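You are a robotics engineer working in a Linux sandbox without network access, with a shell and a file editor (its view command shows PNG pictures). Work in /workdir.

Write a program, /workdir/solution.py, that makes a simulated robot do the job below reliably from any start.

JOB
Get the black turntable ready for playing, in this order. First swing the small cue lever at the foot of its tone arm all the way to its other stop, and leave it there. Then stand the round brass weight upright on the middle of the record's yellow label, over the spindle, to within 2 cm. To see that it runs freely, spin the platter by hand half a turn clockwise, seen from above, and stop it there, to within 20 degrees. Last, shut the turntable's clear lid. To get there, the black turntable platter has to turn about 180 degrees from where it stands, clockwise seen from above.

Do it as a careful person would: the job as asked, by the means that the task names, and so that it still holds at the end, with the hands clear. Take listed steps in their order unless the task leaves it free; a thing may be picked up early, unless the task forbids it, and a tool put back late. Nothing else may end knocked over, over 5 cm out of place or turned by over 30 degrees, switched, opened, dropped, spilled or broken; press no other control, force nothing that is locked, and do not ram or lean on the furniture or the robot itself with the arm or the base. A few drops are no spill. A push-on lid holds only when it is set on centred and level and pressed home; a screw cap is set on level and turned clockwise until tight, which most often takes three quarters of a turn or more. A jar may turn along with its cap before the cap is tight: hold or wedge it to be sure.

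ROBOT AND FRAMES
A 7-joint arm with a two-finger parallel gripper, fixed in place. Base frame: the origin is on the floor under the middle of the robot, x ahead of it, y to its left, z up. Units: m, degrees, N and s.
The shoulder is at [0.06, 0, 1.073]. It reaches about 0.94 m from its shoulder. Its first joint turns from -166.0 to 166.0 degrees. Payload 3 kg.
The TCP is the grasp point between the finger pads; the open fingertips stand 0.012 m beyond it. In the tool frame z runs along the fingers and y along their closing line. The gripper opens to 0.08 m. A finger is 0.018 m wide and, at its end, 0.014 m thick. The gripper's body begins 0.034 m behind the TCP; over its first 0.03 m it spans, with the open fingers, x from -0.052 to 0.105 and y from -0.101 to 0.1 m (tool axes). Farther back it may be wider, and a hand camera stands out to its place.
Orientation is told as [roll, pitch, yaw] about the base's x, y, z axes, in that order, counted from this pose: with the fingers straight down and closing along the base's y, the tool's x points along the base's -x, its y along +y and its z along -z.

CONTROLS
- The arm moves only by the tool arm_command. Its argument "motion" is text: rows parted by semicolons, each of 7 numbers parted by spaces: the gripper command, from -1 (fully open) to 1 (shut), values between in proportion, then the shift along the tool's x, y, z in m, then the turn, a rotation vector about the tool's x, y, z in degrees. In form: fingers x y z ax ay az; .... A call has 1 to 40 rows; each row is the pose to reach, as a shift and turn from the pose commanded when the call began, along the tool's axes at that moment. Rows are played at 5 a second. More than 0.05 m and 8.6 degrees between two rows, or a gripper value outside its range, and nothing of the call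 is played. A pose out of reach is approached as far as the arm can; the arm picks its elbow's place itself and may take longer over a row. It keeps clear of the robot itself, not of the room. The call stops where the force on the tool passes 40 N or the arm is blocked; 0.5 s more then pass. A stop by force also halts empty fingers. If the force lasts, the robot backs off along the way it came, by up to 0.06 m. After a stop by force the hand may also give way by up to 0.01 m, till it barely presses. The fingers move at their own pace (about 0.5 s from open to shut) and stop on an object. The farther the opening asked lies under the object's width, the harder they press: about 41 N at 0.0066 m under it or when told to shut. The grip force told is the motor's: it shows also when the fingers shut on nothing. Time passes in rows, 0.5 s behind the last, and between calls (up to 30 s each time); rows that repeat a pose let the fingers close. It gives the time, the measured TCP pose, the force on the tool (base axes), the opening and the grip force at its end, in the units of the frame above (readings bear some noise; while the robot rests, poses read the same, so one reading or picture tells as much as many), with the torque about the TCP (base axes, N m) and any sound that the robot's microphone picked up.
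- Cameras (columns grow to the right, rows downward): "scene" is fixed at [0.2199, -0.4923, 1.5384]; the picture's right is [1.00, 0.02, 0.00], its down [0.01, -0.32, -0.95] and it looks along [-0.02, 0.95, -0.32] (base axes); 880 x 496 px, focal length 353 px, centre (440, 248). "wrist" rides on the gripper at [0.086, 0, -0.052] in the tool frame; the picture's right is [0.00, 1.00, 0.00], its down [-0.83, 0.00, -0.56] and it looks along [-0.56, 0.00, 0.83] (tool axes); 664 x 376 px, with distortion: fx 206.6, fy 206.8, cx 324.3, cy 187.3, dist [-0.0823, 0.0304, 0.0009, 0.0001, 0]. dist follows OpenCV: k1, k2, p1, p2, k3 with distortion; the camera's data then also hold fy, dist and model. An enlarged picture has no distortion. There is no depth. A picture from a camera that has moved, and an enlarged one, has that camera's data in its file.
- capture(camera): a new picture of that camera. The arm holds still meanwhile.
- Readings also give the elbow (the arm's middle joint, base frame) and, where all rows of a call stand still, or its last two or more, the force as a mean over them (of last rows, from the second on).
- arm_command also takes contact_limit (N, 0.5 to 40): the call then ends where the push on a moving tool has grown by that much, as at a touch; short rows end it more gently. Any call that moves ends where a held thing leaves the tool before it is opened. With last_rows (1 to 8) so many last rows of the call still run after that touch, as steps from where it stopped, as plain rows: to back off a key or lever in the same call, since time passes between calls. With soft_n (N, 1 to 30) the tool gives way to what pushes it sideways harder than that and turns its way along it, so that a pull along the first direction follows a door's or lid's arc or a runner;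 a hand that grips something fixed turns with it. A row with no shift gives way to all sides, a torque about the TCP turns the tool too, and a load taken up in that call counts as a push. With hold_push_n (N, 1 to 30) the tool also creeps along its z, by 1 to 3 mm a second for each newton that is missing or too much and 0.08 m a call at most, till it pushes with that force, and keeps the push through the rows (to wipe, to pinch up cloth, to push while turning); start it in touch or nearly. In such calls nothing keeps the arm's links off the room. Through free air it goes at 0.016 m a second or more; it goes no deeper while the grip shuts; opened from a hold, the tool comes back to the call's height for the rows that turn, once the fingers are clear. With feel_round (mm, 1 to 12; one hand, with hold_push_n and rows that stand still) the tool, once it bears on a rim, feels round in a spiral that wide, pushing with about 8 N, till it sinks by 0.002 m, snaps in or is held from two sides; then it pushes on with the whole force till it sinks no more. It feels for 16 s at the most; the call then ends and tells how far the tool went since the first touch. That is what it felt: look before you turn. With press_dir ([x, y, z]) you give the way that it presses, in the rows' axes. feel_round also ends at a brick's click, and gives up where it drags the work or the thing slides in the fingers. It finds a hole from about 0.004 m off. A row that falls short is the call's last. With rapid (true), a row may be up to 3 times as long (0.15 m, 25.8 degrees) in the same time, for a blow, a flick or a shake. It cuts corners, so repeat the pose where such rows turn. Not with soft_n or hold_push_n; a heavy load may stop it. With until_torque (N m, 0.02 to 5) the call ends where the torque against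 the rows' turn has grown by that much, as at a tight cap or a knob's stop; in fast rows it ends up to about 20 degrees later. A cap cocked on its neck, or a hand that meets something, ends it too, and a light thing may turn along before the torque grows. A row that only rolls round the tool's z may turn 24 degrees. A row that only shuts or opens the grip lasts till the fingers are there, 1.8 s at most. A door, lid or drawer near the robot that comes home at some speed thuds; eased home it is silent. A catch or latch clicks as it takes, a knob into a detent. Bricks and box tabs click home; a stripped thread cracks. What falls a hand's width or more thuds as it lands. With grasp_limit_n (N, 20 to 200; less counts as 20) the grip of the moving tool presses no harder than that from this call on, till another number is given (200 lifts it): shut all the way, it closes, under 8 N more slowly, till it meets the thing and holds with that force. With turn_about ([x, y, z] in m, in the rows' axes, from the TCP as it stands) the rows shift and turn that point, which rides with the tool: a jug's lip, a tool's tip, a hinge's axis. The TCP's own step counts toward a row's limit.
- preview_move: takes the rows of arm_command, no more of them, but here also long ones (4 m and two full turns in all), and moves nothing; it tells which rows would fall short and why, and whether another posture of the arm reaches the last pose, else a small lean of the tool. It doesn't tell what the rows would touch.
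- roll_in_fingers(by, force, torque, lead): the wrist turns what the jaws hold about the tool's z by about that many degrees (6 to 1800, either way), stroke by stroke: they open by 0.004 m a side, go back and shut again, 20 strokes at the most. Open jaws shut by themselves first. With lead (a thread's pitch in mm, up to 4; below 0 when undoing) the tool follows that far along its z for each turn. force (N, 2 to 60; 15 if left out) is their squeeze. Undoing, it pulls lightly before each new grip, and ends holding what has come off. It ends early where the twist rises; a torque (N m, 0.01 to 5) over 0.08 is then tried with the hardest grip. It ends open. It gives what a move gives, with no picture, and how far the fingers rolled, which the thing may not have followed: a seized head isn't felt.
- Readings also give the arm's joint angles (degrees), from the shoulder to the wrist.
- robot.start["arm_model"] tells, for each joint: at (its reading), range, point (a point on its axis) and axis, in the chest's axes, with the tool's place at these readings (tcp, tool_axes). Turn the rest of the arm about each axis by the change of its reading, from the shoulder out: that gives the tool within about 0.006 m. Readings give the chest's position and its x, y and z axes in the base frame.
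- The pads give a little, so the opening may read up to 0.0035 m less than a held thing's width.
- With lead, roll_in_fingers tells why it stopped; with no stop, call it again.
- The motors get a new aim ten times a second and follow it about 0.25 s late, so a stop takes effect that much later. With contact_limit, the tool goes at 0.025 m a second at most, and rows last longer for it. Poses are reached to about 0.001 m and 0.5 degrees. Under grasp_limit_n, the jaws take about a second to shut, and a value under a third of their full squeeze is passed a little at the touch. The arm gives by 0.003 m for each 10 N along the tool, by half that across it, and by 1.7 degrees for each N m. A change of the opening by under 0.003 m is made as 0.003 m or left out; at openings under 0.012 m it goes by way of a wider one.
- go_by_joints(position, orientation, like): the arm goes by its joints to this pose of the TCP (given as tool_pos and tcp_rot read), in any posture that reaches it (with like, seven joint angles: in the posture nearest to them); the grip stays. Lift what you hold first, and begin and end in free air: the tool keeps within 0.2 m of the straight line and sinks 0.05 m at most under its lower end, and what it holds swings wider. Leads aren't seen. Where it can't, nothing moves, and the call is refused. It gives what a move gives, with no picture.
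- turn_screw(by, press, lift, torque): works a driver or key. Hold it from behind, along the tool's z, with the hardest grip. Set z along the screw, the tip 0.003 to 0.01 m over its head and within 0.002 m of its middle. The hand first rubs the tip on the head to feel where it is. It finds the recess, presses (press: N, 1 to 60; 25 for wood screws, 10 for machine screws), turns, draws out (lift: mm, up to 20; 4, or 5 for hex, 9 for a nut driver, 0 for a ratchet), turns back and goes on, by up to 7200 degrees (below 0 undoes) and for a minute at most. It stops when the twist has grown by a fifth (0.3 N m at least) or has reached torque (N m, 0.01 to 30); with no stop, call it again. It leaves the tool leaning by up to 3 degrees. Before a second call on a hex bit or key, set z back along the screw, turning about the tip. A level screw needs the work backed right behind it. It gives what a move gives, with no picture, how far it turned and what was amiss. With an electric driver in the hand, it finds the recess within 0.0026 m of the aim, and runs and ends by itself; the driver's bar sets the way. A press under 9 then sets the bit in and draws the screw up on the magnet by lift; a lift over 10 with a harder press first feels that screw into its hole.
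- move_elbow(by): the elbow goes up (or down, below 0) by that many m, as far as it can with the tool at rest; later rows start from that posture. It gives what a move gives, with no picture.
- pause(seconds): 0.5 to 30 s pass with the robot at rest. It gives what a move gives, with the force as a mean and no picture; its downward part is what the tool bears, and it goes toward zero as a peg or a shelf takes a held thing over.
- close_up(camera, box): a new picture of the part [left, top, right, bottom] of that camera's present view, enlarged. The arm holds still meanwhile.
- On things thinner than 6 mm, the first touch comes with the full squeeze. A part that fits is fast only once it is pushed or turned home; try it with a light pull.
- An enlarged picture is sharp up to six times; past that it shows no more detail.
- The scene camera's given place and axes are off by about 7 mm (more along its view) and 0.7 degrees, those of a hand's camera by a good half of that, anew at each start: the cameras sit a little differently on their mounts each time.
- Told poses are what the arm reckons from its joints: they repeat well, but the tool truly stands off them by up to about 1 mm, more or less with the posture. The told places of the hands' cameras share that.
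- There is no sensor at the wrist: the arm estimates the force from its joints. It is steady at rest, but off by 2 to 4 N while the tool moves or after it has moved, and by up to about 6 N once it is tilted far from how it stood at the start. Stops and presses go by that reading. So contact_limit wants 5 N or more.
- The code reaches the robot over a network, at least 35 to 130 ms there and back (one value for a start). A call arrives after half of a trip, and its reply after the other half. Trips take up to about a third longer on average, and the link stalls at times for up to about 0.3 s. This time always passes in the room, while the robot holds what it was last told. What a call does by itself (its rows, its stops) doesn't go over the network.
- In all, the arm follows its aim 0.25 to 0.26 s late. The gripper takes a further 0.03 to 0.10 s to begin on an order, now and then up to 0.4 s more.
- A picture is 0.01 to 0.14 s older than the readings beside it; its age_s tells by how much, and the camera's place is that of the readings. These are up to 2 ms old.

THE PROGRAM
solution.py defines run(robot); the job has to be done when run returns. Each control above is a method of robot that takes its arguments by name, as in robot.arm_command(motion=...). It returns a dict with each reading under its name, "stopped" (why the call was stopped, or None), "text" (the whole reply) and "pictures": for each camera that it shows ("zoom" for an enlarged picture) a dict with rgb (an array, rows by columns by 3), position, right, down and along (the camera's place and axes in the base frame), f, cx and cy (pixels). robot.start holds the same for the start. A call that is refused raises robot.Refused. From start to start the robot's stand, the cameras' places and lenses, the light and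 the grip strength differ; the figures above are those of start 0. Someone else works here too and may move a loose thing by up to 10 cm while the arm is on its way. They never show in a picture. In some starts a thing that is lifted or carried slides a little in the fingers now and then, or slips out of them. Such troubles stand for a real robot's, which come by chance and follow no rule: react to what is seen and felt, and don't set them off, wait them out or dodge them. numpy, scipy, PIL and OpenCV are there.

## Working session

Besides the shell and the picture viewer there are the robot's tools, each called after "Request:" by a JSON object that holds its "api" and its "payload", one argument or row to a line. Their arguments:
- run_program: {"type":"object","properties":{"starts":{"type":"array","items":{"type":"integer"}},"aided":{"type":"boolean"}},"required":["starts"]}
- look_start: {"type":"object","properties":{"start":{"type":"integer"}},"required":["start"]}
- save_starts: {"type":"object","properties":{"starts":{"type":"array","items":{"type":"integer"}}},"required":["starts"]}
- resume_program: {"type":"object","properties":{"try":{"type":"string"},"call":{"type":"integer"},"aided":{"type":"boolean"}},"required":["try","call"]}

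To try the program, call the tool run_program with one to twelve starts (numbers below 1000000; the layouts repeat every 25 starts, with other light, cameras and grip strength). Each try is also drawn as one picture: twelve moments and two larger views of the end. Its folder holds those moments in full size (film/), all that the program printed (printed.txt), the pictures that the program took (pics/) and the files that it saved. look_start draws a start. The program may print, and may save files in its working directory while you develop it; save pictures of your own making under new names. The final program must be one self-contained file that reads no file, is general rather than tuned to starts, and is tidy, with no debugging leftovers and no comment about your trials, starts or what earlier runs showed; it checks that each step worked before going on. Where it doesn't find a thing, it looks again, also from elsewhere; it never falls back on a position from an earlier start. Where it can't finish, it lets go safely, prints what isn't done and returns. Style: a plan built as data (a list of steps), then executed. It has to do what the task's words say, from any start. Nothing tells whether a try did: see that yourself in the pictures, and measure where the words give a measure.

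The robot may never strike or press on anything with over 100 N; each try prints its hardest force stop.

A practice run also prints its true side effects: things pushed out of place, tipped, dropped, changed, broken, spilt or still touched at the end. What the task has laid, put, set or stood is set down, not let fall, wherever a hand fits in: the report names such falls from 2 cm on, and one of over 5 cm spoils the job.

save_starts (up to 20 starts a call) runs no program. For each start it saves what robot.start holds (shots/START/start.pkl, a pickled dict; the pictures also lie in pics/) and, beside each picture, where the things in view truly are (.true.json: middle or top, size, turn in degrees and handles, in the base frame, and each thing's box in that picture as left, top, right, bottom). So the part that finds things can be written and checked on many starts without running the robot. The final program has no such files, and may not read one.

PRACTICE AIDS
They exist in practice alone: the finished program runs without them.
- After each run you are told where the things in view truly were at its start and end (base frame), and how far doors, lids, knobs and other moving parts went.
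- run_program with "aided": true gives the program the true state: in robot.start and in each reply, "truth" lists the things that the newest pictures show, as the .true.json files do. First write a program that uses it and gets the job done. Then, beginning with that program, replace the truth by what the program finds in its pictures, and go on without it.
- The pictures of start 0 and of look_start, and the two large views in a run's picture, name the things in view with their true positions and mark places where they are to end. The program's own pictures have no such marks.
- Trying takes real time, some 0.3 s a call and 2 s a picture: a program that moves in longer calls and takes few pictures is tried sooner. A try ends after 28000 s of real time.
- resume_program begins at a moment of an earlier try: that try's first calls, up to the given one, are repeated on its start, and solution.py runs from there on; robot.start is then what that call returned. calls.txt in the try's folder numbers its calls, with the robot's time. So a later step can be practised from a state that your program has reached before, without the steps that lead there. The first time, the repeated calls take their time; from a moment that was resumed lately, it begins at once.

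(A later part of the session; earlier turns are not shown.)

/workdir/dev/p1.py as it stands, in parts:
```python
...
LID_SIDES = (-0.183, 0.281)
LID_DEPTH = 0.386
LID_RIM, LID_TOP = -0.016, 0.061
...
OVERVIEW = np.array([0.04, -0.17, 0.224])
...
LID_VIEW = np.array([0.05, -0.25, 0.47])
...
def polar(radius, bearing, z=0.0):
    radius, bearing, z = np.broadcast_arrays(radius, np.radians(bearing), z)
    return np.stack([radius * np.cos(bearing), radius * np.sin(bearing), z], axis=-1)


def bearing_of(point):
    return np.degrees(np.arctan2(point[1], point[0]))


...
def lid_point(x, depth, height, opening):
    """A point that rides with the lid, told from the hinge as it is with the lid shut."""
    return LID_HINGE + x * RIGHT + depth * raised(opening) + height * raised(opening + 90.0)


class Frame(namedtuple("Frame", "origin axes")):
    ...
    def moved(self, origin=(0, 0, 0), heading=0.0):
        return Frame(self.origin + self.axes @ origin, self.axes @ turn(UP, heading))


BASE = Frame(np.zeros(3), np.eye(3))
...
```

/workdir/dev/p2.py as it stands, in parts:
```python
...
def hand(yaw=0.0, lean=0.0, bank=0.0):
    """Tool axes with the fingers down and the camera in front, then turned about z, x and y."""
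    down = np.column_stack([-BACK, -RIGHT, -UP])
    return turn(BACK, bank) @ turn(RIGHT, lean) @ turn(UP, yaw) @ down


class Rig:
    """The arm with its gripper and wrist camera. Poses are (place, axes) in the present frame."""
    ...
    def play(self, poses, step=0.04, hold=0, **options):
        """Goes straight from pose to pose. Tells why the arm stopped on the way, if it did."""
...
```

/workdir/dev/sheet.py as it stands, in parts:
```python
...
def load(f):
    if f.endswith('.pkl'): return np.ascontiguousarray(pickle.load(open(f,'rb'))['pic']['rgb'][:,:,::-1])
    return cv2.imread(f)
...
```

```bash
cd /workdir && python - <<'E'
import pickle,glob,numpy as np
d=pickle.load(open('shots/101/start.pkl','rb'))
print(d['tool_pos'],d['tcp_rot'],d['joint angles'],d['chest position'], d['elbow'])
print(d['text'][:1500])
E
ls dev; cat dev/lib.py | head -80
```

```text
[0.0138, 0.3352, 1.5298] [0.3, 0.0, -0.1] [56.3, -6.0, 34.1, 46.3, 5.0, 138.2, 94.1] [0.0002, 0.0001, 1.0731] [0.041, 0.0552, 1.394]
t: 0.0
tool_pos: [0.0138, 0.3352, 1.5298]
tcp_rot: [0.3, 0.0, -0.1]
force: [0.0, 0.0, 0.0]
moment: [0.0, 0.0, 0.0]
gripper_width: 0.0801
grip_force: 0.1
joint angles: [56.3, -6.0, 34.1, 46.3, 5.0, 138.2, 94.1]
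elbow: [0.041, 0.0552, 1.394]
chest position: [0.0002, 0.0001, 1.0731]
chest axes: [[1.0, 0.0004, 0.0], [-0.0004, 1.0, 0.0], [0.0, 0.0, 1.0]]
aided_full.py
cal.pkl
data.py
e1.py
e2.py
e3.py
e4.py
e5.py
e6.py
e7.py
lib.py
m1.py
p1.py
p2.py
p3.py
pr.sh
sheet.py
show.py
t1.py
t2.py
t3.py
t4.py
t5.py
t6.py
t7.py
t8.py
vis0.py
vis1.py
import pickle
import numpy as np, cv2
from scipy.spatial.transform import Rotation as Rot
R0=np.diag([-1.,1,-1])
def rot_of(rpy): return Rot.from_euler('xyz',rpy,degrees=True).as_matrix()@R0
def rpy_of(R): return Rot.from_matrix(R@R0).as_euler('xyz',degrees=True)
class Arm:
    def __init__(s,robot):
        s.r=robot; s.last=robot.start; s.g=-1.0 if robot.start['gripper_width']>0.078 else 1.0; s.n=0
    @property
    def p(s): return np.array(s.last['tool_pos'])
    @property
    def R(s): return rot_of(s.last['tcp_rot'])
    def rep(s,tag):
        d=s.last
        print(tag,'t',d['t'],'p',d['tool_pos'],d['tcp_rot'],'F',d['force'],'M',d['moment'],'w',d['gripper_width'],d['grip_force'],'q',d['joint angles'],'stop',d['stopped'], {k:v for k,v in d.items() if k not in ('t','tool_pos','tcp_rot','force','moment','gripper_width','grip_force','joint angles','stopped','text','pictures','elbow','chest position','chest axes','truth','arm_model')})
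    def path(s,poses,g=None,step=0.04,turn=8,hold=0,tag='',**kw):
        if g is not None: s.g=g
        pts=[];p,R=s.p,s.R
        for q,Q in poses:
            rv=Rot.from_matrix(R.T@Q).as_rotvec()
            n=max(1,int(np.ceil(max(np.linalg.norm(q-p)/step,np.degrees(np.linalg.norm(rv))/turn))))
            for i in range(1,n+1): pts.append((p+(q-p)*i/n,R@Rot.from_rotvec(rv*i/n).as_matrix()))
            p,R=q,Q
        pts+= [pts[-1]]*hold
        while pts:
            ch,pts=pts[:40],pts[40:]
            p,R=s.p,s.R
            rows=['%.3f '%s.g+' '.join('%.5f'%x for x in np.r_[R.T@(q-p),Rot.from_matrix(R.T@Q).as_rotvec(degrees=True)]) for q,Q in ch]
            s.last=s.r.arm_command(motion='; '.join(rows),**kw)
            s.rep(tag)
            if s.last['stopped']: break
        return s.last
    def go(s,p,R,**kw): return s.path([(np.array(p,float),R)],**kw)
    def snap(s,name,cam='wrist',box=None):
        d=s.r.capture(camera=cam) if box is None else s.r.close_up(camera=cam,box=[int(b) for b in box])
        pic=d['pictures'][cam if box is None else 'zoom']
        pickle.dump(dict(pic=pic,truth=d.get('truth')),open(name+'.pkl','wb'))
        return pic,d
def project(pic,P):
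    d=np.atleast_2d(P)-pic['position']
    z=d@pic['along']; x=d@pic['right']/z; y=d@pic['down']/z
    if pic.get('dist') is not None:
        k1,k2,p1,p2,k3=pic['dist']; r=x*x+y*y; k=1+k1*r+k2*r*r+k3*r**3
        x,y=x*k+2*p1*x*y+p2*(r+2*x*x),y*k+p1*(r+2*y*y)+2*p2*x*y
    return np.c_[pic['f']*x+pic['cx'],pic.get('fy',pic['f'])*y+pic['cy']]
class Deck:
    def __init__(s,c,yaw=45.):
        s.c=np.array([c[0],c[1],0.]); s.yaw=yaw; a=np.radians(yaw)
        s.v=np.array([np.cos(a),np.sin(a),0]); s.u=np.array([np.sin(a),-np.cos(a),0])
    def P(s,u,v,z): return s.c+u*s.u+v*s.v+np.array([0,0,z])
    def L(s,p): d=np.array(p)-s.c; return np.array([d@s.u,d@s.v,d[2]])
    def R(s,yaw=0,lean=0,roll=0):
        return (Rot.from_euler('z',s.yaw+yaw,degrees=True)*Rot.from_euler('y',-lean,degrees=True)*Rot.from_euler('z',roll,degrees=True)).as_matrix()@R0
def thing(d,name):
    t=d.get('truth') or []
    if isinstance(t,dict): t=t['things']
    for x in t:
        if x['name']==name: return x
def boxat(pic,P,h):
    x,y=project(pic,P)[0]; w=h*664/376
    return [max(0,x-w),max(0,y-h),min(664,x+w),min(376,y+h)]
```

```bash
cd /workdir && for s in 102 103 106 107 108 109; do head -1 runs/013_start$s/log.txt | cut -c1-120; done
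cat > dev/e8.py <<'E'
def run(robot):
    np.set_printoptions(precision=3,suppress=True,linewidth=200)
    s=robot.start; q0=s['joint angles']; p0=s['tool_pos']; r0=s['tcp_rot']
    sh=np.array([0.06,0,1.073])
    def back():
        try:
            d=robot.go_by_joints(position=p0,orientation=r0,like=q0); print('   back',d['joint angles'])
        except robot.Refused as e: print('   back refused',e)
    for b,r,h,like in [(97.8,.4,.4,[97.8,-10,0,85,0,105,0]),(97.8,.4,.4,[97.8,-7,0,63,0,124,0]),(97.8,.4,.4,None),(97.8,.45,.35,[97.8,-10,0,85,0,105,0]),
                       (90,.4,.4,[90,-10,0,85,0,105,0]),(80,.4,.4,[80,-10,0,85,0,105,0]),(70,.4,.4,[70,-10,0,85,0,105,0]),(105,.4,.4,[105,-10,0,85,0,105,0]),(97.8,.4,.4,[97.8,-10,0,85,0,105,0])]:
        p=sh+[r*np.cos(np.radians(b)),r*np.sin(np.radians(b)),h]
        k=dict(like=like) if like else {}
        try:
            d=robot.go_by_joints(position=p.tolist(),orientation=[0,0,b],**k); print(b,r,h,like,'ok',d['joint angles'],d['t']); back()
        except robot.Refused as e: print(b,r,h,like,'REFUSED',e)
E
cat dev/lib.py dev/e8.py > solution.py
```

```text
t2.5 [ 152.1  388.9 1473.3] F [-0.5, 0.8, 0.0] w0.0799 q [ 74  -8   2  64   0 124   0]   
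t2.8 [  76.1  399.7 1473.5] F [-1.0, -0.4, -0.1] w0.0799 q [ 86  -7   2  63   0 124   0]   
t1.9 [ 320.1  304.4 1473.2] F [-0.5, -1.3, -1.0] w0.0800 q [ 54  -8  -4  63   0 124   0]   
t1.8 [ 343.7  281.2 1473. ] F [-1.3, -1.1, -0.8] w0.0800 q [ 42  -8   2  64   0 124   0]   
t1.3 [ 425.1  162.8 1472.8] F [-1.2, -0.6, 0.3] w0.0800 q [ 23  -8   1  64   0 124   0]   
t2.7 [  88.   398.9 1473.3] F [0.1, -1.1, 0.9] w0.0800 q [ 76  -8   8  64   1 124  -1]   
```

Request:
{"api": "run_program", "payload": {
  "starts": [101],
  "aided": true
}}

```text
start 101: the program ran to its end; ended at 24 s after 13 calls; force stops 0; side effects: none; picture: runs/015_start101/film.png
truly, at the start (base frame, m): brass weight middle [0.02, 0.496, 0.986], turned -45.0 degrees; middle of the black turntable's record top [0.237, 0.526, 0.996], turned -45.0 degrees; black turntable platter middle [0.237, 0.526, 0.981], turned to -0.0 degrees (shut 0.0, open 360.0); turntable lid middle [0.396, 0.614, 1.188], turned to 75.0 degrees (shut 0.0, open 75.0)
truly, at the end (base frame, m): brass weight middle [0.02, 0.496, 0.986], turned -45.0 degrees; middle of the black turntable's record top [0.237, 0.526, 0.996], turned -45.0 degrees; black turntable platter middle [0.237, 0.526, 0.981], turned to -0.0 degrees (shut 0.0, open 360.0); turntable lid middle [0.396, 0.614, 1.188], turned to 75.0 degrees (shut 0.0, open 75.0)
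truly, parts that move: black turntable platter turns from 0 (shut) to 360 (open) degrees: -0 at the start, -0 to -0 on the way, -0 at the end; turntable lid turns from 0 (shut) to 75 (open) degrees: 75 at the start, 75 to 75 on the way, 75 at the end
97.8 0.4 0.4 [97.8, -10, 0, 85, 0, 105, 0] REFUSED it found no way there; nothing moved
97.8 0.4 0.4 [97.8, -7, 0, 63, 0, 124, 0] REFUSED it found no way there; nothing moved
97.8 0.4 0.4 None ok [113.5, -7.6, -13.1, 63.3, -1.9, 124.2, 1.5] 3.0
   back [60.1, -6.0, 30.8, 46.8, 4.8, 138.1, 94.5]
97.8 0.45 0.35 [97.8, -10, 0, 85, 0, 105, 0] REFUSED it found no way there; nothing moved
90 0.4 0.4 [90, -10, 0, 85, 0, 105, 0] ok [81.9, -7.4, 6.7, 63.3, 1.1, 124.3, -0.9] 9.0
   back [62.3, -5.9, 29.2, 46.7, 4.4, 138.1, 94.9]
80 0.4 0.4 [80, -10, 0, 85, 0, 105, 0] ok [72.5, -7.6, 6.2, 63.6, 1.1, 124.1, -0.6] 15.0
   back [60.4, -5.6, 31.1, 46.3, 4.0, 138.2, 94.4]
70 0.4 0.4 [70, -10, 0, 85, 0, 105, 0] ok [63.2, -7.8, 5.6, 63.9, 1.0, 123.8, -0.8] 20.9
   back [66.7, -5.6, 25.8, 46.7, 3.6, 138.0, 95.1]
105 0.4 0.4 [105, -10, 0, 85, 0, 105, 0] REFUSED it found no way there; nothing moved
97.8 0.4 0.4 [97.8, -10, 0, 85, 0, 105, 0] REFUSED it found no way there; nothing moved
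```

```bash
cd /workdir
cat > dev/e9.py <<'E'

def run(robot):
    np.set_printoptions(precision=3,suppress=True,linewidth=200)
    rig=Rig(robot)
    t=robot.start['truth']; t=t['things'] if isinstance(t,dict) else t
    c=[x for x in t if x['name']=='black turntable platter'][0]['middle']
    q=lambda:np.round(rig.reading['joint angles']).astype(int)
    def gbj(place,axes,likef):
        position = rig.frame.origin + rig.frame.axes @ place
        o = Rotation.from_matrix(rig.frame.axes @ axes @ rig.TOOL_AT_ZERO).as_euler("xyz", degrees=True)
        b = bearing_of(position - rig.shoulder)
        like=likef(b,o[2]); k={} if like is None else dict(like=[float(x) for x in like])
        try:
            rig.reading=robot.go_by_joints(position=position.tolist(),orientation=o.tolist(),**k); return str(q())+(rig.reading['stopped'] or '')[:20]
        except robot.Refused as e: return 'REFUSED'
    rig.frame=BASE.moved([c[0],c[1],0.996],-45)
    side=LID_SIDES[1]-0.06
    for d in (0,-25,25,45):
        a=gbj(LID_VIEW,hand(),lambda b,y:[b-d,-15,d,70,0,122,b-y])
        if a=='REFUSED': a+=gbj(LID_VIEW,hand(),lambda b,y:None)
        b=gbj(np.array([side,0.0,0.46]),hand(yaw=179,lean=35),lambda b,y:[b,10,0,60,0,80,(b-y+45+180)%360-225])
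        s=rig.play([(lid_point(side,LID_DEPTH+0.039,LID_TOP+0.034,75),hand(yaw=179,lean=35))],hold=1)
        print(d,a,b,q(),s)
        rig.play([(np.array([side,0.0,0.46]),hand(yaw=179,lean=35))],hold=1)
E
cat dev/p1.py dev/p2.py dev/e9.py > solution.py
```

```text
(no output)
```

Request:
{"api": "run_program", "payload": {
  "starts": [101,102,103],
  "aided": true
}}

```text
start 101: the program crashed; ended at 0 s after 0 calls; force stops 0; side effects: none; picture: runs/016_start101/film.png
truly, at the start (base frame, m): brass weight middle [0.02, 0.496, 0.986], turned -45.0 degrees; middle of the black turntable's record top [0.237, 0.526, 0.996], turned -45.0 degrees; black turntable platter middle [0.237, 0.526, 0.981], turned to -0.0 degrees (shut 0.0, open 360.0); turntable lid middle [0.396, 0.614, 1.188], turned to 75.0 degrees (shut 0.0, open 75.0)
truly, at the end (base frame, m): brass weight middle [0.02, 0.496, 0.986], turned -45.0 degrees; middle of the black turntable's record top [0.237, 0.526, 0.996], turned -45.0 degrees; black turntable platter middle [0.237, 0.526, 0.981], turned to -0.0 degrees (shut 0.0, open 360.0); turntable lid middle [0.396, 0.614, 1.188], turned to 75.0 degrees (shut 0.0, open 75.0)
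truly, parts that move: black turntable platter turns from 0 (shut) to 360 (open) degrees: -0 at the start, -0 to -0 on the way, -0 at the end; turntable lid turns from 0 (shut) to 75 (open) degrees: 75 at the start, 75 to 75 on the way, 75 at the end
Traceback (most recent call last):
  File "solution.py", line 903, in run
    c=[x for x in t if x['name']=='black turntable platter'][0]['middle']
      ~~~~~~~~~~~~~~~~~~~~~~~~~~~~~~~~~~~~~~~~~~~~~~~~~~~~~~~~~^^^^^^^^^^
KeyError: 'middle'

start 102: the program crashed; ended at 0 s after 0 calls; force stops 0; side effects: none; picture: runs/016_start102/film.png
truly, at the start (base frame, m): brass weight middle [-0.015, 0.531, 0.986], turned -45.0 degrees; middle of the black turntable's record top [0.202, 0.561, 0.996], turned -45.0 degrees; black turntable platter middle [0.202, 0.561, 0.981], turned to -0.0 degrees (shut 0.0, open 360.0); turntable lid middle [0.361, 0.649, 1.188], turned to 75.0 degrees (shut 0.0, open 75.0)
truly, at the end (base frame, m): brass weight middle [-0.015, 0.531, 0.986], turned -45.0 degrees; middle of the black turntable's record top [0.202, 0.561, 0.996], turned -45.0 degrees; black turntable platter middle [0.202, 0.561, 0.981], turned to -0.0 degrees (shut 0.0, open 360.0); turntable lid middle [0.361, 0.649, 1.188], turned to 75.0 degrees (shut 0.0, open 75.0)
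truly, parts that move: black turntable platter turns from 0 (shut) to 360 (open) degrees: -0 at the start, -0 to -0 on the way, -0 at the end; turntable lid turns from 0 (shut) to 75 (open) degrees: 75 at the start, 75 to 75 on the way, 75 at the end
Traceback (most recent call last):
  File "solution.py", line 903, in run
    c=[x for x in t if x['name']=='black turntable platter'][0]['middle']
      ~~~~~~~~~~~~~~~~~~~~~~~~~~~~~~~~~~~~~~~~~~~~~~~~~~~~~~~~~^^^^^^^^^^
KeyError: 'middle'

start 103: the program crashed; ended at 0 s after 0 calls; force stops 0; side effects: none; picture: runs/016_start103/film.png
truly, at the start (base frame, m): brass weight middle [-0.015, 0.602, 0.986], turned -45.0 degrees; middle of the black turntable's record top [0.202, 0.632, 0.996], turned -45.0 degrees; black turntable platter middle [0.202, 0.632, 0.981], turned to -0.0 degrees (shut 0.0, open 360.0); turntable lid middle [0.361, 0.72, 1.188], turned to 75.0 degrees (shut 0.0, open 75.0)
truly, at the end (base frame, m): brass weight middle [-0.015, 0.602, 0.986], turned -45.0 degrees; middle of the black turntable's record top [0.202, 0.632, 0.996], turned -45.0 degrees; black turntable platter middle [0.202, 0.632, 0.981], turned to -0.0 degrees (shut 0.0, open 360.0); turntable lid middle [0.361, 0.72, 1.188], turned to 75.0 degrees (shut 0.0, open 75.0)
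truly, parts that move: black turntable platter turns from 0 (shut) to 360 (open) degrees: -0 at the start, -0 to -0 on the way, -0 at the end; turntable lid turns from 0 (shut) to 75 (open) degrees: 75 at the start, 75 to 75 on the way, 75 at the end
Traceback (most recent call last):
  File "solution.py", line 903, in run
    c=[x for x in t if x['name']=='black turntable platter'][0]['middle']
      ~~~~~~~~~~~~~~~~~~~~~~~~~~~~~~~~~~~~~~~~~~~~~~~~~~~~~~~~~^^^^^^^^^^
KeyError: 'middle'
```

```bash
cd /workdir && cat shots/101/pics/000_scene.true.json | head -c 900; sed -i "s/\[0\]\['middle'\]/[0]; c=c.get('middle_m') or c.get('position') or [v for v in c.values() if isinstance(v,list) and len(v)==3][0]/" dev/e9.py; cat dev/p1.py dev/p2.py dev/e9.py > solution.py; grep -n "thing(" dev/e6.py | head -3
```

```text
{"time_s": 0.0, "things": [{"name": "brass weight", "centre": [0.02, 0.496, 0.986], "size": [0.043, 0.043, 0.04], "yaw": -45.0, "tilt": 0, "foot_top_z": [0.966, 1.006], "box": [471, 278, 486, 295]}, {"name": "middle of the black turntable's record", "top": [0.237, 0.526, 0.996], "size": [0.045, 0.045], "yaw": -45.0}, {"name": "black turntable platter", "centre": [0.237, 0.526, 0.981], "moves": "turns", "axis": [0.0, 0.0, -1.0], "pivot": [0.237, 0.526, 0.969], "now": -0.0, "shut_open": [0.0, 360.0], "box": [498, 291, 607, 340]}, {"name": "turntable lid", "centre": [0.396, 0.614, 1.188], "handles": [[0.366, 0.584, 1.369]], "moves": "turns", "axis": [-0.71, 0.71, 0.0], "pivot": [0.401, 0.62, 0.982], "now": 75.0, "shut_open": [0.0, 75.0], "box": [556, 149, 717, 352]}]}2:    a=Arm(robot); D=Deck(thing(robot.start,'black turntable platter')['pivot'])
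7:            t=thing(d,k); print('  T',k,t and {x:t[x] for x in t if x in ('centre','yaw','tilt','now')})
40:        W=D.L(thing(d,'brass weight')['centre'])
```

Request:
{"api": "run_program", "payload": {
  "starts": [101,102,103],
  "aided": true
}}

```text
start 101: the program ran to its end; ended at 48 s after 17 calls; force stops 0; side effects: none; picture: runs/017_start101/film.png
truly, at the start (base frame, m): brass weight middle [0.02, 0.496, 0.986], turned -45.0 degrees; middle of the black turntable's record top [0.237, 0.526, 0.996], turned -45.0 degrees; black turntable platter middle [0.237, 0.526, 0.981], turned to -0.0 degrees (shut 0.0, open 360.0); turntable lid middle [0.396, 0.614, 1.188], turned to 75.0 degrees (shut 0.0, open 75.0)
truly, at the end (base frame, m): brass weight middle [0.02, 0.496, 0.986], turned -45.0 degrees; middle of the black turntable's record top [0.237, 0.526, 0.996], turned -45.0 degrees; black turntable platter middle [0.237, 0.526, 0.981], turned to -0.0 degrees (shut 0.0, open 360.0); turntable lid middle [0.396, 0.614, 1.188], turned to 75.0 degrees (shut 0.0, open 75.0); black turntable arm tube middle [0.447, 0.452, 1.022], turned to -0.1 degrees (shut 0.0, open 14.0)
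truly, parts that move: black turntable platter turns from 0 (shut) to 360 (open) degrees: -0 at the start, -0 to -0 on the way, -0 at the end; turntable lid turns from 0 (shut) to 75 (open) degrees: 75 at the start, 75 to 75 on the way, 75 at the end; black turntable arm tube turns from 0 (shut) to 14 (open) degrees: -0.1 at the start, -0.1 to -0.1 on the way, -0.1 at the end; black turntable tonearm turns from 0 (shut) to 51 (open) degrees: -0 at the start, -0 to -0 on the way, -0 at the end
0 [ 80 -23   2  81   1 123  37] REFUSED [  78    6  -33   74    3   66 -179] None
-25 [104 -24 -12  81  -6 123  45] REFUSED [ 107   12  -70   73   15   68 -184] None
25 [ 56 -25  16  80   8 123  29] REFUSED [  56    5   -9   74   -1   66 -177] None
45 REFUSED[ 76 -24   4  81   2 123  36] REFUSED [  75    6  -30   73    3   67 -178] None

start 102: the program ran to its end; ended at 48 s after 19 calls; force stops 0; side effects: none; picture: runs/017_start102/film.png
truly, at the start (base frame, m): brass weight middle [-0.015, 0.531, 0.986], turned -45.0 degrees; middle of the black turntable's record top [0.202, 0.561, 0.996], turned -45.0 degrees; black turntable platter middle [0.202, 0.561, 0.981], turned to -0.0 degrees (shut 0.0, open 360.0); turntable lid middle [0.361, 0.649, 1.188], turned to 75.0 degrees (shut 0.0, open 75.0)
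truly, at the end (base frame, m): brass weight middle [-0.015, 0.531, 0.986], turned -45.0 degrees; middle of the black turntable's record top [0.202, 0.561, 0.996], turned -45.0 degrees; black turntable platter middle [0.202, 0.561, 0.981], turned to -0.0 degrees (shut 0.0, open 360.0); turntable lid middle [0.361, 0.649, 1.188], turned to 75.0 degrees (shut 0.0, open 75.0); black turntable arm tube middle [0.411, 0.488, 1.022], turned to -0.1 degrees (shut 0.0, open 14.0)
truly, parts that move: black turntable platter turns from 0 (shut) to 360 (open) degrees: -0 at the start, -0 to -0 on the way, -0 at the end; turntable lid turns from 0 (shut) to 75 (open) degrees: 75 at the start, 75 to 75 on the way, 75 at the end; black turntable arm tube turns from 0 (shut) to 14 (open) degrees: -0.1 at the start, -0.1 to -0.1 on the way, -0.1 at the end; black turntable tonearm turns from 0 (shut) to 51 (open) degrees: -0 at the start, -0 to -0 on the way, -0 at the end
0 REFUSED[105 -19 -10  76  -4 122  49] REFUSED [  92    8  -45   72    4   67 -175] None
-25 [108 -19 -12  76  -4 122  49] REFUSED [ 101   10  -56   72    7   67 -177] None
25 REFUSED[102 -18  -8  76  -3 122  48] REFUSED [  91    8  -43   73    3   67 -175] None
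45 REFUSED[104 -18  -9  76  -3 122  48] REFUSED [  92    8  -44   73    3   66 -175] None

start 103: the program ran to its end; ended at 50 s after 19 calls; force stops 0; side effects: none; picture: runs/017_start103/film.png
truly, at the start (base frame, m): brass weight middle [-0.015, 0.602, 0.986], turned -45.0 degrees; middle of the black turntable's record top [0.202, 0.632, 0.996], turned -45.0 degrees; black turntable platter middle [0.202, 0.632, 0.981], turned to -0.0 degrees (shut 0.0, open 360.0); turntable lid middle [0.361, 0.72, 1.188], turned to 75.0 degrees (shut 0.0, open 75.0)
truly, at the end (base frame, m): black turntable cue lever middle [0.394, 0.499, 0.985], turned to -0.0 degrees (shut 0.0, open 50.0); brass weight middle [-0.015, 0.602, 0.986], turned -45.0 degrees; middle of the black turntable's record top [0.202, 0.632, 0.996], turned -45.0 degrees; black turntable platter middle [0.202, 0.632, 0.981], turned to -0.0 degrees (shut 0.0, open 360.0); turntable lid middle [0.361, 0.72, 1.188], turned to 75.0 degrees (shut 0.0, open 75.0); black turntable arm tube middle [0.411, 0.558, 1.022], turned to -0.1 degrees (shut 0.0, open 14.0)
truly, parts that move: black turntable platter turns from 0 (shut) to 360 (open) degrees: -0 at the start, -0 to -0 on the way, -0 at the end; turntable lid turns from 0 (shut) to 75 (open) degrees: 75 at the start, 75 to 75 on the way, 75 at the end; black turntable arm tube turns from 0 (shut) to 14 (open) degrees: -0.1 at the start, -0.1 to -0.1 on the way, -0.1 at the end; black turntable tonearm turns from 0 (shut) to 51 (open) degrees: -0 at the start, -0 to -0 on the way, -0 at the end; black turntable cue lever turns from 0 (shut) to 50 (open) degrees: -0 at the start, -0 to -0 on the way, -0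 at the end
0 REFUSED[161 -11 -57  62 -11 124  53] REFUSED [  81   26  -41   49   16   75 -175] None
-25 [104  -5 -12  62  -2 123  46] REFUSED [  67   22  -17   50    1   74 -170] None
25 REFUSED[160 -10 -56  62 -11 124  53] REFUSED [  81   26  -42   48   16   76 -175] None
45 REFUSED[160 -11 -56  62 -11 124  54] REFUSED [  80   26  -41   48   16   76 -175] None
```

```bash
cd /workdir && cat > dev/e9.py <<'E'

def run(robot):
    np.set_printoptions(precision=3,suppress=True,linewidth=200)
    rig=Rig(robot)
    t=robot.start['truth']; t=t['things'] if isinstance(t,dict) else t
    c=[x for x in t if x['name']=='black turntable platter'][0]['centre']
    q=lambda:str(np.round(rig.reading['joint angles']).astype(int))
    def elbow(by=0.3):
        try:
            t0=rig.reading['t']; p=rig.place
            rig.reading=robot.move_elbow(by=by); return q()+' %.1fs %.1fmm '%(rig.reading['t']-t0,1e3*np.linalg.norm(rig.place-p))+(rig.reading['stopped'] or '')[:60]
        except robot.Refused as e: return 'REFUSED '+str(e)
    def face(b):
        b0=bearing_of(rig.place-rig.shoulder)
        return rig.play([(rig.shoulder+polar(0.4,x,0.4),hand(yaw=x-90)) for x in np.linspace(b0,b,2+int(abs(b-b0)/20))],hold=1)
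    print('start',q(),'elbow',elbow())
    for b in (bearing_of(rig.place-rig.shoulder),bearing_of(np.array(c)-rig.shoulder)):
        print('face',int(b),face(b),q(),elbow())
    rig.frame=BASE.moved([c[0],c[1],0.996],-45)
    side=LID_SIDES[1]-0.06
    print('overview',rig.play([(OVERVIEW,hand())],hold=1),q(),elbow())
    rig.play([(np.array([-0.13,-0.17,0.1]),hand(yaw=-37))],hold=1)
    print('overview',rig.play([(OVERVIEW,hand())],hold=1),q(),elbow())
    print('lidview',rig.play([(LID_VIEW,hand())],hold=1),q(),elbow())
    hook=(lid_point(side,LID_DEPTH+0.039,LID_TOP+0.034,75),hand(yaw=179,lean=35))
    for way in ([(np.array([side, -0.13, 0.43]), hand(yaw=130, lean=20)),(np.array([side, -0.05, 0.444]), hand(yaw=179, lean=35))],
                [(np.array([0.13,-0.04,0.45]),hand(yaw=90,lean=18))],
                [(np.array([0.15,0.03,0.46]),hand(yaw=60,lean=30))]):
        print('hook',rig.play(way+[hook],hold=1),q(),elbow())
        print(' back',rig.play(way[::-1]+[(LID_VIEW,hand())],hold=1),q(),elbow())
E
cat dev/p1.py dev/p2.py dev/e9.py > solution.py
```

```text
(no output)
```

Request:
{"api": "run_program", "payload": {
  "starts": [101,102,103,3,4],
  "aided": true
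}}

```text
start 101: the program ran to its end; ended at 62 s after 24 calls; force stops 0; side effects: none; picture: runs/018_start101/film.png
truly, at the start (base frame, m): brass weight middle [0.02, 0.496, 0.986], turned -45.0 degrees; middle of the black turntable's record top [0.237, 0.526, 0.996], turned -45.0 degrees; black turntable platter middle [0.237, 0.526, 0.981], turned to -0.0 degrees (shut 0.0, open 360.0); turntable lid middle [0.396, 0.614, 1.188], turned to 75.0 degrees (shut 0.0, open 75.0)
truly, at the end (base frame, m): brass weight middle [0.02, 0.496, 0.986], turned -45.0 degrees; middle of the black turntable's record top [0.237, 0.526, 0.996], turned -45.0 degrees; black turntable platter middle [0.237, 0.526, 0.981], turned to -0.0 degrees (shut 0.0, open 360.0); turntable lid middle [0.396, 0.614, 1.188], turned to 75.0 degrees (shut 0.0, open 75.0)
truly, parts that move: black turntable platter turns from 0 (shut) to 360 (open) degrees: -0 at the start, -0 to -0 on the way, -0 at the end; turntable lid turns from 0 (shut) to 75 (open) degrees: 75 at the start, 75 to 75 on the way, 75 at the end; black turntable speed key slides from 0 (shut) to 2 (open) mm: -0 at the start, -0 to -0 on the way, -0 at the end; black turntable start key slides from 0 (shut) to 2 (open) mm: -0 at the start, -0 to -0 on the way, -0 at the end; black turntable arm tube turns from 0 (shut) to 14 (open) degrees: -0.1 at the start, -0.1 to -0.1 on the way, -0.1 at the end; black turntable tonearm turns from 0 (shut) to 51 (open) degrees: -0 at the start, -0 to -0 on the way, -0 at the end; stylus box lid turns from 0 (shut) to 105 (open) degrees: -0 at the start, -0 to -0 on the way, -0 at the end; disc tray slides from 0 (shut) to 150 (open) mm: 0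 at the start, 0 to 0 on the way, 0 at the end
start [ 56  -6  34  46   5 138  94] elbow [ 56  -6  34  46   5 138  94] 0.9s 0.2mm 
face 97 None [115  -8 -14  64  -2 124   2] [114  -8 -14  64  -2 124   2] 0.9s 0.1mm 
face 71 None [100  -8 -23  63  -4 124   3] [100  -8 -23  63  -4 124   3] 0.8s 0.4mm 
overview None [ 98 -32 -16 127  -9  85  41] [ 98 -32 -16 127  -9  85  41] 0.9s 0.2mm 
overview None [ 98 -32 -16 127  -8  85  40] [ 98 -32 -16 127  -8  85  40] 0.8s 0.4mm 
lidview None [ 99 -24  -9  81  -4 123  44] [ 99 -24  -9  81  -4 123  44] 0.9s 0.3mm 
hook None [ 164  -34  -81   70  -50   79 -156] [ 163  -18  -98   72  -28   70 -164] 1.2s 0.5mm 
 back None [ 65 -24  11  81   5 123  32] [ 65 -24  11  81   5 123  32] 0.9s 0.0mm 
hook None [  67    5  -22   74    1   66 -177] [  67    5  -22   74    1   66 -177] 0.8s 0.5mm 
 back None [ 66 -24  10  80   5 123  33] [ 66 -24  10  80   5 123  33] 0.9s 0.1mm 
hook None [  63    5  -17   74    1   66 -177] [  64    5  -17   74    1   66 -177] 0.8s 0.3mm 
 back None [ 69 -24   9  80   4 123  34] [ 69 -24   9  80   4 123  34] 0.9s 0.4mm

start 102: the program ran to its end; ended at 60 s after 24 calls; force stops 0; side effects: none; picture: runs/018_start102/film.png
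truly, at the start (base frame, m): brass weight middle [-0.015, 0.531, 0.986], turned -45.0 degrees; middle of the black turntable's record top [0.202, 0.561, 0.996], turned -45.0 degrees; black turntable platter middle [0.202, 0.561, 0.981], turned to -0.0 degrees (shut 0.0, open 360.0); turntable lid middle [0.361, 0.649, 1.188], turned to 75.0 degrees (shut 0.0, open 75.0)
truly, at the end (base frame, m): brass weight middle [-0.015, 0.531, 0.986], turned -45.0 degrees; middle of the black turntable's record top [0.202, 0.561, 0.996], turned -45.0 degrees; black turntable platter middle [0.202, 0.561, 0.981], turned to -0.0 degrees (shut 0.0, open 360.0); turntable lid middle [0.361, 0.649, 1.188], turned to 75.0 degrees (shut 0.0, open 75.0)
truly, parts that move: black turntable platter turns from 0 (shut) to 360 (open) degrees: -0 at the start, -0 to -0 on the way, -0 at the end; turntable lid turns from 0 (shut) to 75 (open) degrees: 75 at the start, 75 to 75 on the way, 75 at the end; black turntable speed key slides from 0 (shut) to 2 (open) mm: -0 at the start, -0 to -0 on the way, -0 at the end; black turntable start key slides from 0 (shut) to 2 (open) mm: -0 at the start, -0 to -0 on the way, -0 at the end; black turntable arm tube turns from 0 (shut) to 14 (open) degrees: -0.1 at the start, -0.1 to -0.1 on the way, -0.1 at the end; black turntable tonearm turns from 0 (shut) to 51 (open) degrees: -0 at the start, -0 to -0 on the way, -0 at the end; stylus box lid turns from 0 (shut) to 105 (open) degrees: -0 at the start, -0 to -0 on the way, -0 at the end; disc tray slides from 0 (shut) to 150 (open) mm: 0 at the start, 0 to 0 on the way, 0 at the end
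start [ 60 -10  12  52   3 137  74] elbow [ 60 -10  12  52   3 137  74] 0.9s 0.1mm 
face 76 None [ 66  -8   9  64   2 124  -1] [ 66  -8   9  64   2 124  -1] 0.8s 0.1mm 
face 75 None [ 65  -8   9  63   1 124  -1] [ 65  -8   9  63   1 124  -1] 0.9s 0.1mm 
overview None [ 64 -27  15 123   7  83  31] [ 64 -27  15 123   7  83  31] 0.9s 0.1mm 
overview None [ 64 -27  15 123   7  83  31] [ 64 -27  15 123   7  83  31] 0.9s 0.1mm 
lidview None [106 -19 -11  76  -4 122  49] [106 -19 -10  76  -4 122  49] 0.9s 0.3mm 
hook None [ 164  -23  -89   73  -38   74 -156] [ 164  -19  -93   74  -32   71 -158] 1.0s 0.9mm 
 back None [102 -18  -8  76  -3 122  48] [102 -18  -8  76  -3 122  48] 0.9s 0.1mm 
hook None [  99    9  -53   72    6   67 -176] [  99    9  -53   72    6   67 -176] 0.8s 0.1mm 
 back None [104 -19  -9  77  -4 122  49] [104 -19  -9  77  -4 122  48] 0.9s 0.5mm 
hook None [  96    9  -50   72    5   67 -176] [  96    9  -50   72    5   67 -175] 0.8s 0.2mm 
 back None [105 -19 -10  76  -4 122  48] [105 -19 -10  76  -4 122  48] 0.9s 0.3mm

start 103: the program ran to its end; ended at 62 s after 24 calls; force stops 0; side effects: none; picture: runs/018_start103/film.png
truly, at the start (base frame, m): brass weight middle [-0.015, 0.602, 0.986], turned -45.0 degrees; middle of the black turntable's record top [0.202, 0.632, 0.996], turned -45.0 degrees; black turntable platter middle [0.202, 0.632, 0.981], turned to -0.0 degrees (shut 0.0, open 360.0); turntable lid middle [0.361, 0.72, 1.188], turned to 75.0 degrees (shut 0.0, open 75.0)
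truly, at the end (base frame, m): brass weight middle [-0.015, 0.602, 0.986], turned -45.0 degrees; middle of the black turntable's record top [0.202, 0.632, 0.996], turned -45.0 degrees; black turntable platter middle [0.202, 0.632, 0.981], turned to -0.0 degrees (shut 0.0, open 360.0); turntable lid middle [0.361, 0.72, 1.188], turned to 75.0 degrees (shut 0.0, open 75.0)
truly, parts that move: black turntable platter turns from 0 (shut) to 360 (open) degrees: -0 at the start, -0 to -0 on the way, -0 at the end; turntable lid turns from 0 (shut) to 75 (open) degrees: 75 at the start, 75 to 75 on the way, 75 at the end; black turntable speed key slides from 0 (shut) to 2 (open) mm: -0 at the start, -0 to -0 on the way, -0 at the end; black turntable start key slides from 0 (shut) to 2 (open) mm: -0 at the start, -0 to -0 on the way, -0 at the end; black turntable arm tube turns from 0 (shut) to 14 (open) degrees: -0.1 at the start, -0.1 to -0.1 on the way, -0.1 at the end; black turntable tonearm turns from 0 (shut) to 51 (open) degrees: -0 at the start, -0 to -0 on the way, -0 at the end; stylus box lid turns from 0 (shut) to 105 (open) degrees: -0 at the start, -0 to -0 on the way, -0 at the end; disc tray slides from 0 (shut) to 150 (open) mm: 0 at the start, 0 to 0 on the way, 0 at the end
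start [ 74  -6  11  49   2 138  87] elbow [ 74  -6  11  49   2 138  87] 0.9s 0.0mm 
face 87 None [ 85  -8   2  64   0 124   0] [ 85  -8   2  64   0 124   0] 0.9s 0.1mm 
face 77 None [ 80  -8  -2  64  -1 124   0] [ 80  -8  -2  64  -1 124   0] 0.9s 0.5mm 
overview None [ 79 -14   4 112   1  82  38] [ 79 -14   4 112   1  82  38] 0.9s 0.0mm 
overview None [ 81 -14   3 112   1  82  38] [ 81 -14   3 112   1  82  38] 0.9s 0.7mm 
lidview None [ 86  -6   3  63   0 122  45] [ 86  -6   3  63   0 122  45] 1.0s 0.4mm 
hook None [  85   28  -50   48   21   76 -177] [  77   24  -33   49   10   75 -174] 1.3s 0.4mm 
 back None [ 88  -5   2  62   0 123  45] [ 88  -5   1  62   0 123  45] 1.0s 0.1mm 
hook None [  64   23  -11   48   -1   74 -170] [  64   23  -11   49   -1   74 -170] 0.9s 0.2mm 
 back None [ 86  -5   4  61   0 123  45] [ 86  -5   4  61   0 123  45] 0.9s 0.3mm 
hook None [  58   22   -2   48   -6   75 -168] [  58   22   -3   48   -6   75 -168] 0.9s 0.2mm 
 back None [ 84  -5   5  62   0 123  44] [ 84  -5   5  62   0 123  44] 0.9s 0.2mm

start 3: the program ran to its end; ended at 60 s after 24 calls; force stops 0; side effects: none; picture: runs/018_start3/film.png
truly, at the start (base frame, m): brass weight middle [-0.015, 0.602, 0.986], turned -45.0 degrees; middle of the black turntable's record top [0.202, 0.632, 0.996], turned -45.0 degrees; black turntable platter middle [0.202, 0.632, 0.981], turned to -0.0 degrees (shut 0.0, open 360.0); turntable lid middle [0.361, 0.72, 1.188], turned to 75.0 degrees (shut 0.0, open 75.0)
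truly, at the end (base frame, m): brass weight middle [-0.015, 0.602, 0.986], turned -45.0 degrees; middle of the black turntable's record top [0.202, 0.632, 0.996], turned -45.0 degrees; black turntable platter middle [0.202, 0.632, 0.981], turned to -0.0 degrees (shut 0.0, open 360.0); turntable lid middle [0.361, 0.72, 1.188], turned to 75.0 degrees (shut 0.0, open 75.0)
truly, parts that move: black turntable platter turns from 0 (shut) to 360 (open) degrees: -0 at the start, -0 to -0 on the way, -0 at the end; turntable lid turns from 0 (shut) to 75 (open) degrees: 75 at the start, 75 to 75 on the way, 75 at the end; black turntable speed key slides from 0 (shut) to 2 (open) mm: -0 at the start, -0 to -0 on the way, -0 at the end; black turntable start key slides from 0 (shut) to 2 (open) mm: -0 at the start, -0 to -0 on the way, -0 at the end; black turntable arm tube turns from 0 (shut) to 14 (open) degrees: -0.1 at the start, -0.1 to -0.1 on the way, -0.1 at the end; stylus box lid turns from 0 (shut) to 105 (open) degrees: -0 at the start, -0 to -0 on the way, -0 at the end; disc tray slides from 0 (shut) to 150 (open) mm: 0 at the start, 0 to 0 on the way, 0 at the end
start [102  -3   1  45   0 139 103] elbow [102  -3   1  45   0 139 103] 0.9s 0.0mm 
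face 103 stopped in row 3: the arm was blocked (arm near the robot's body); the commanded pose is now the measured one [102  -4   2  47   0 138  97] [102  -4   1  47   0 138  97] 0.9s 0.1mm 
face 77 stopped in row 3: the arm was blocked (arm near the robot's body); the commanded pose is now the measured one [101  -4   2  48   0 136  91] [101  -4   2  48   0 136  91] 0.9s 0.0mm 
overview None [135 -20 -43 111 -13  84  50] [121 -16 -32 111  -8  83  46] 1.2s 0.2mm 
overview None [119 -16 -30 112  -8  82  46] [119 -16 -30 112  -8  82  46] 0.9s 0.4mm 
lidview None [120  -5 -26  62  -3 123  47] [120  -5 -26  62  -3 123  47] 0.9s 0.2mm 
hook None [  75   25  -31   48   10   75 -173] [  75   24  -31   48    9   75 -173] 0.9s 0.1mm 
 back None [ 73  -5  15  61   2 124  44] [ 73  -5  15  61   2 124  43] 0.9s 0.1mm 
hook None [  55   22    2   49   -8   75 -167] [  55   22    2   49   -8   74 -167] 0.9s 0.5mm 
 back None [ 73  -5  15  62   2 123  44] [ 73  -5  15  62   2 123  44] 0.9s 0.4mm 
hook None [  53   23    5   48  -10   75 -167] [  54   23    5   48  -10   75 -167] 0.9s 0.2mm 
 back None [ 72  -6  16  62   1 123  43] [ 72  -5  16  62   1 123  44] 0.9s 0.2mm

start 4: the program ran to its end; ended at 62 s after 24 calls; force stops 0; side effects: none; picture: runs/018_start4/film.png
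truly, at the start (base frame, m): black turntable cue lever middle [0.43, 0.393, 0.985], turned to -0.0 degrees (shut 0.0, open 50.0); brass weight middle [0.021, 0.496, 0.986], turned -45.0 degrees; middle of the black turntable's record top [0.238, 0.526, 0.996], turned -45.0 degrees; black turntable platter middle [0.238, 0.526, 0.981], turned to -0.0 degrees (shut 0.0, open 360.0); turntable lid middle [0.396, 0.614, 1.188], turned to 75.0 degrees (shut 0.0, open 75.0); fir cone middle [0.693, -0.125, 0.967], turned -51.0 degrees
truly, at the end (base frame, m): black turntable cue lever middle [0.43, 0.393, 0.985], turned to -0.0 degrees (shut 0.0, open 50.0); brass weight middle [0.021, 0.496, 0.986], turned -45.0 degrees; middle of the black turntable's record top [0.238, 0.526, 0.996], turned -45.0 degrees; black turntable platter middle [0.238, 0.526, 0.981], turned to -0.0 degrees (shut 0.0, open 360.0); turntable lid middle [0.396, 0.614, 1.188], turned to 75.0 degrees (shut 0.0, open 75.0)
truly, parts that move: black turntable cue lever turns from 0 (shut) to 50 (open) degrees: -0 at the start, -0 to -0 on the way, -0 at the end; black turntable platter turns from 0 (shut) to 360 (open) degrees: -0 at the start, -0 to -0 on the way, -0 at the end; turntable lid turns from 0 (shut) to 75 (open) degrees: 75 at the start, 75 to 75 on the way, 75 at the end; black turntable speed key slides from 0 (shut) to 2 (open) mm: -0 at the start, -0 to -0 on the way, -0 at the end; black turntable start key slides from 0 (shut) to 2 (open) mm: -0 at the start, -0 to -0 on the way, -0 at the end; black turntable arm tube turns from 0 (shut) to 14 (open) degrees: -0.1 at the start, -0.1 to -0.1 on the way, -0.1 at the end; black turntable tonearm turns from 0 (shut) to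 51 (open) degrees: -0 at the start, -0 to -0 on the way, -0 at the end; disc tray slides from 0 (shut) to 150 (open) mm: 0 at the start, 0 to 0 on the way, 0 at the end
start [ 2 -6  0 90  0 95  1] elbow [ 2 -6  0 90  0 95  1] 0.9s 0.0mm 
face 1 None [  2  -8   0  64   0 124   0] [  2  -8   0  64   0 124   0] 0.8s 0.0mm 
face 71 None [ 30  -9  33  63   6 124  -5] [ 30  -9  33  63   6 124  -5] 0.9s 0.2mm 
overview None [ 30 -39  34 126  21  88  12] [ 70 -31   6 127   3  84  30] 1.6s 0.5mm 
overview None [ 69 -32   6 128   3  84  29] [ 69 -32   6 127   3  84  29] 0.9s 0.4mm 
lidview None [ 72 -24   6  81   3 123  34] [ 72 -24   6  81   3 123  34] 0.9s 0.1mm 
hook None [ 162  -22  -94   72  -33   72 -162] [ 163  -18  -99   73  -26   70 -165] 1.0s 0.3mm 
 back None [ 65 -24  11  81   5 123  32] [ 65 -24  11  81   5 123  32] 0.9s 0.1mm 
hook None [  68    6  -22   73    1   66 -178] [  68    6  -22   73    1   66 -178] 0.9s 0.5mm 
 back None [ 66 -24  10  81   5 123  33] [ 66 -24  10  81   5 123  33] 0.8s 0.3mm 
hook None [  63    5  -17   74    1   66 -177] [  63    5  -17   74    1   66 -177] 0.9s 0.3mm 
 back None [ 68 -24   9  81   4 123  33] [ 68 -24   9  81   4 123  33] 0.8s 0.5mm
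```

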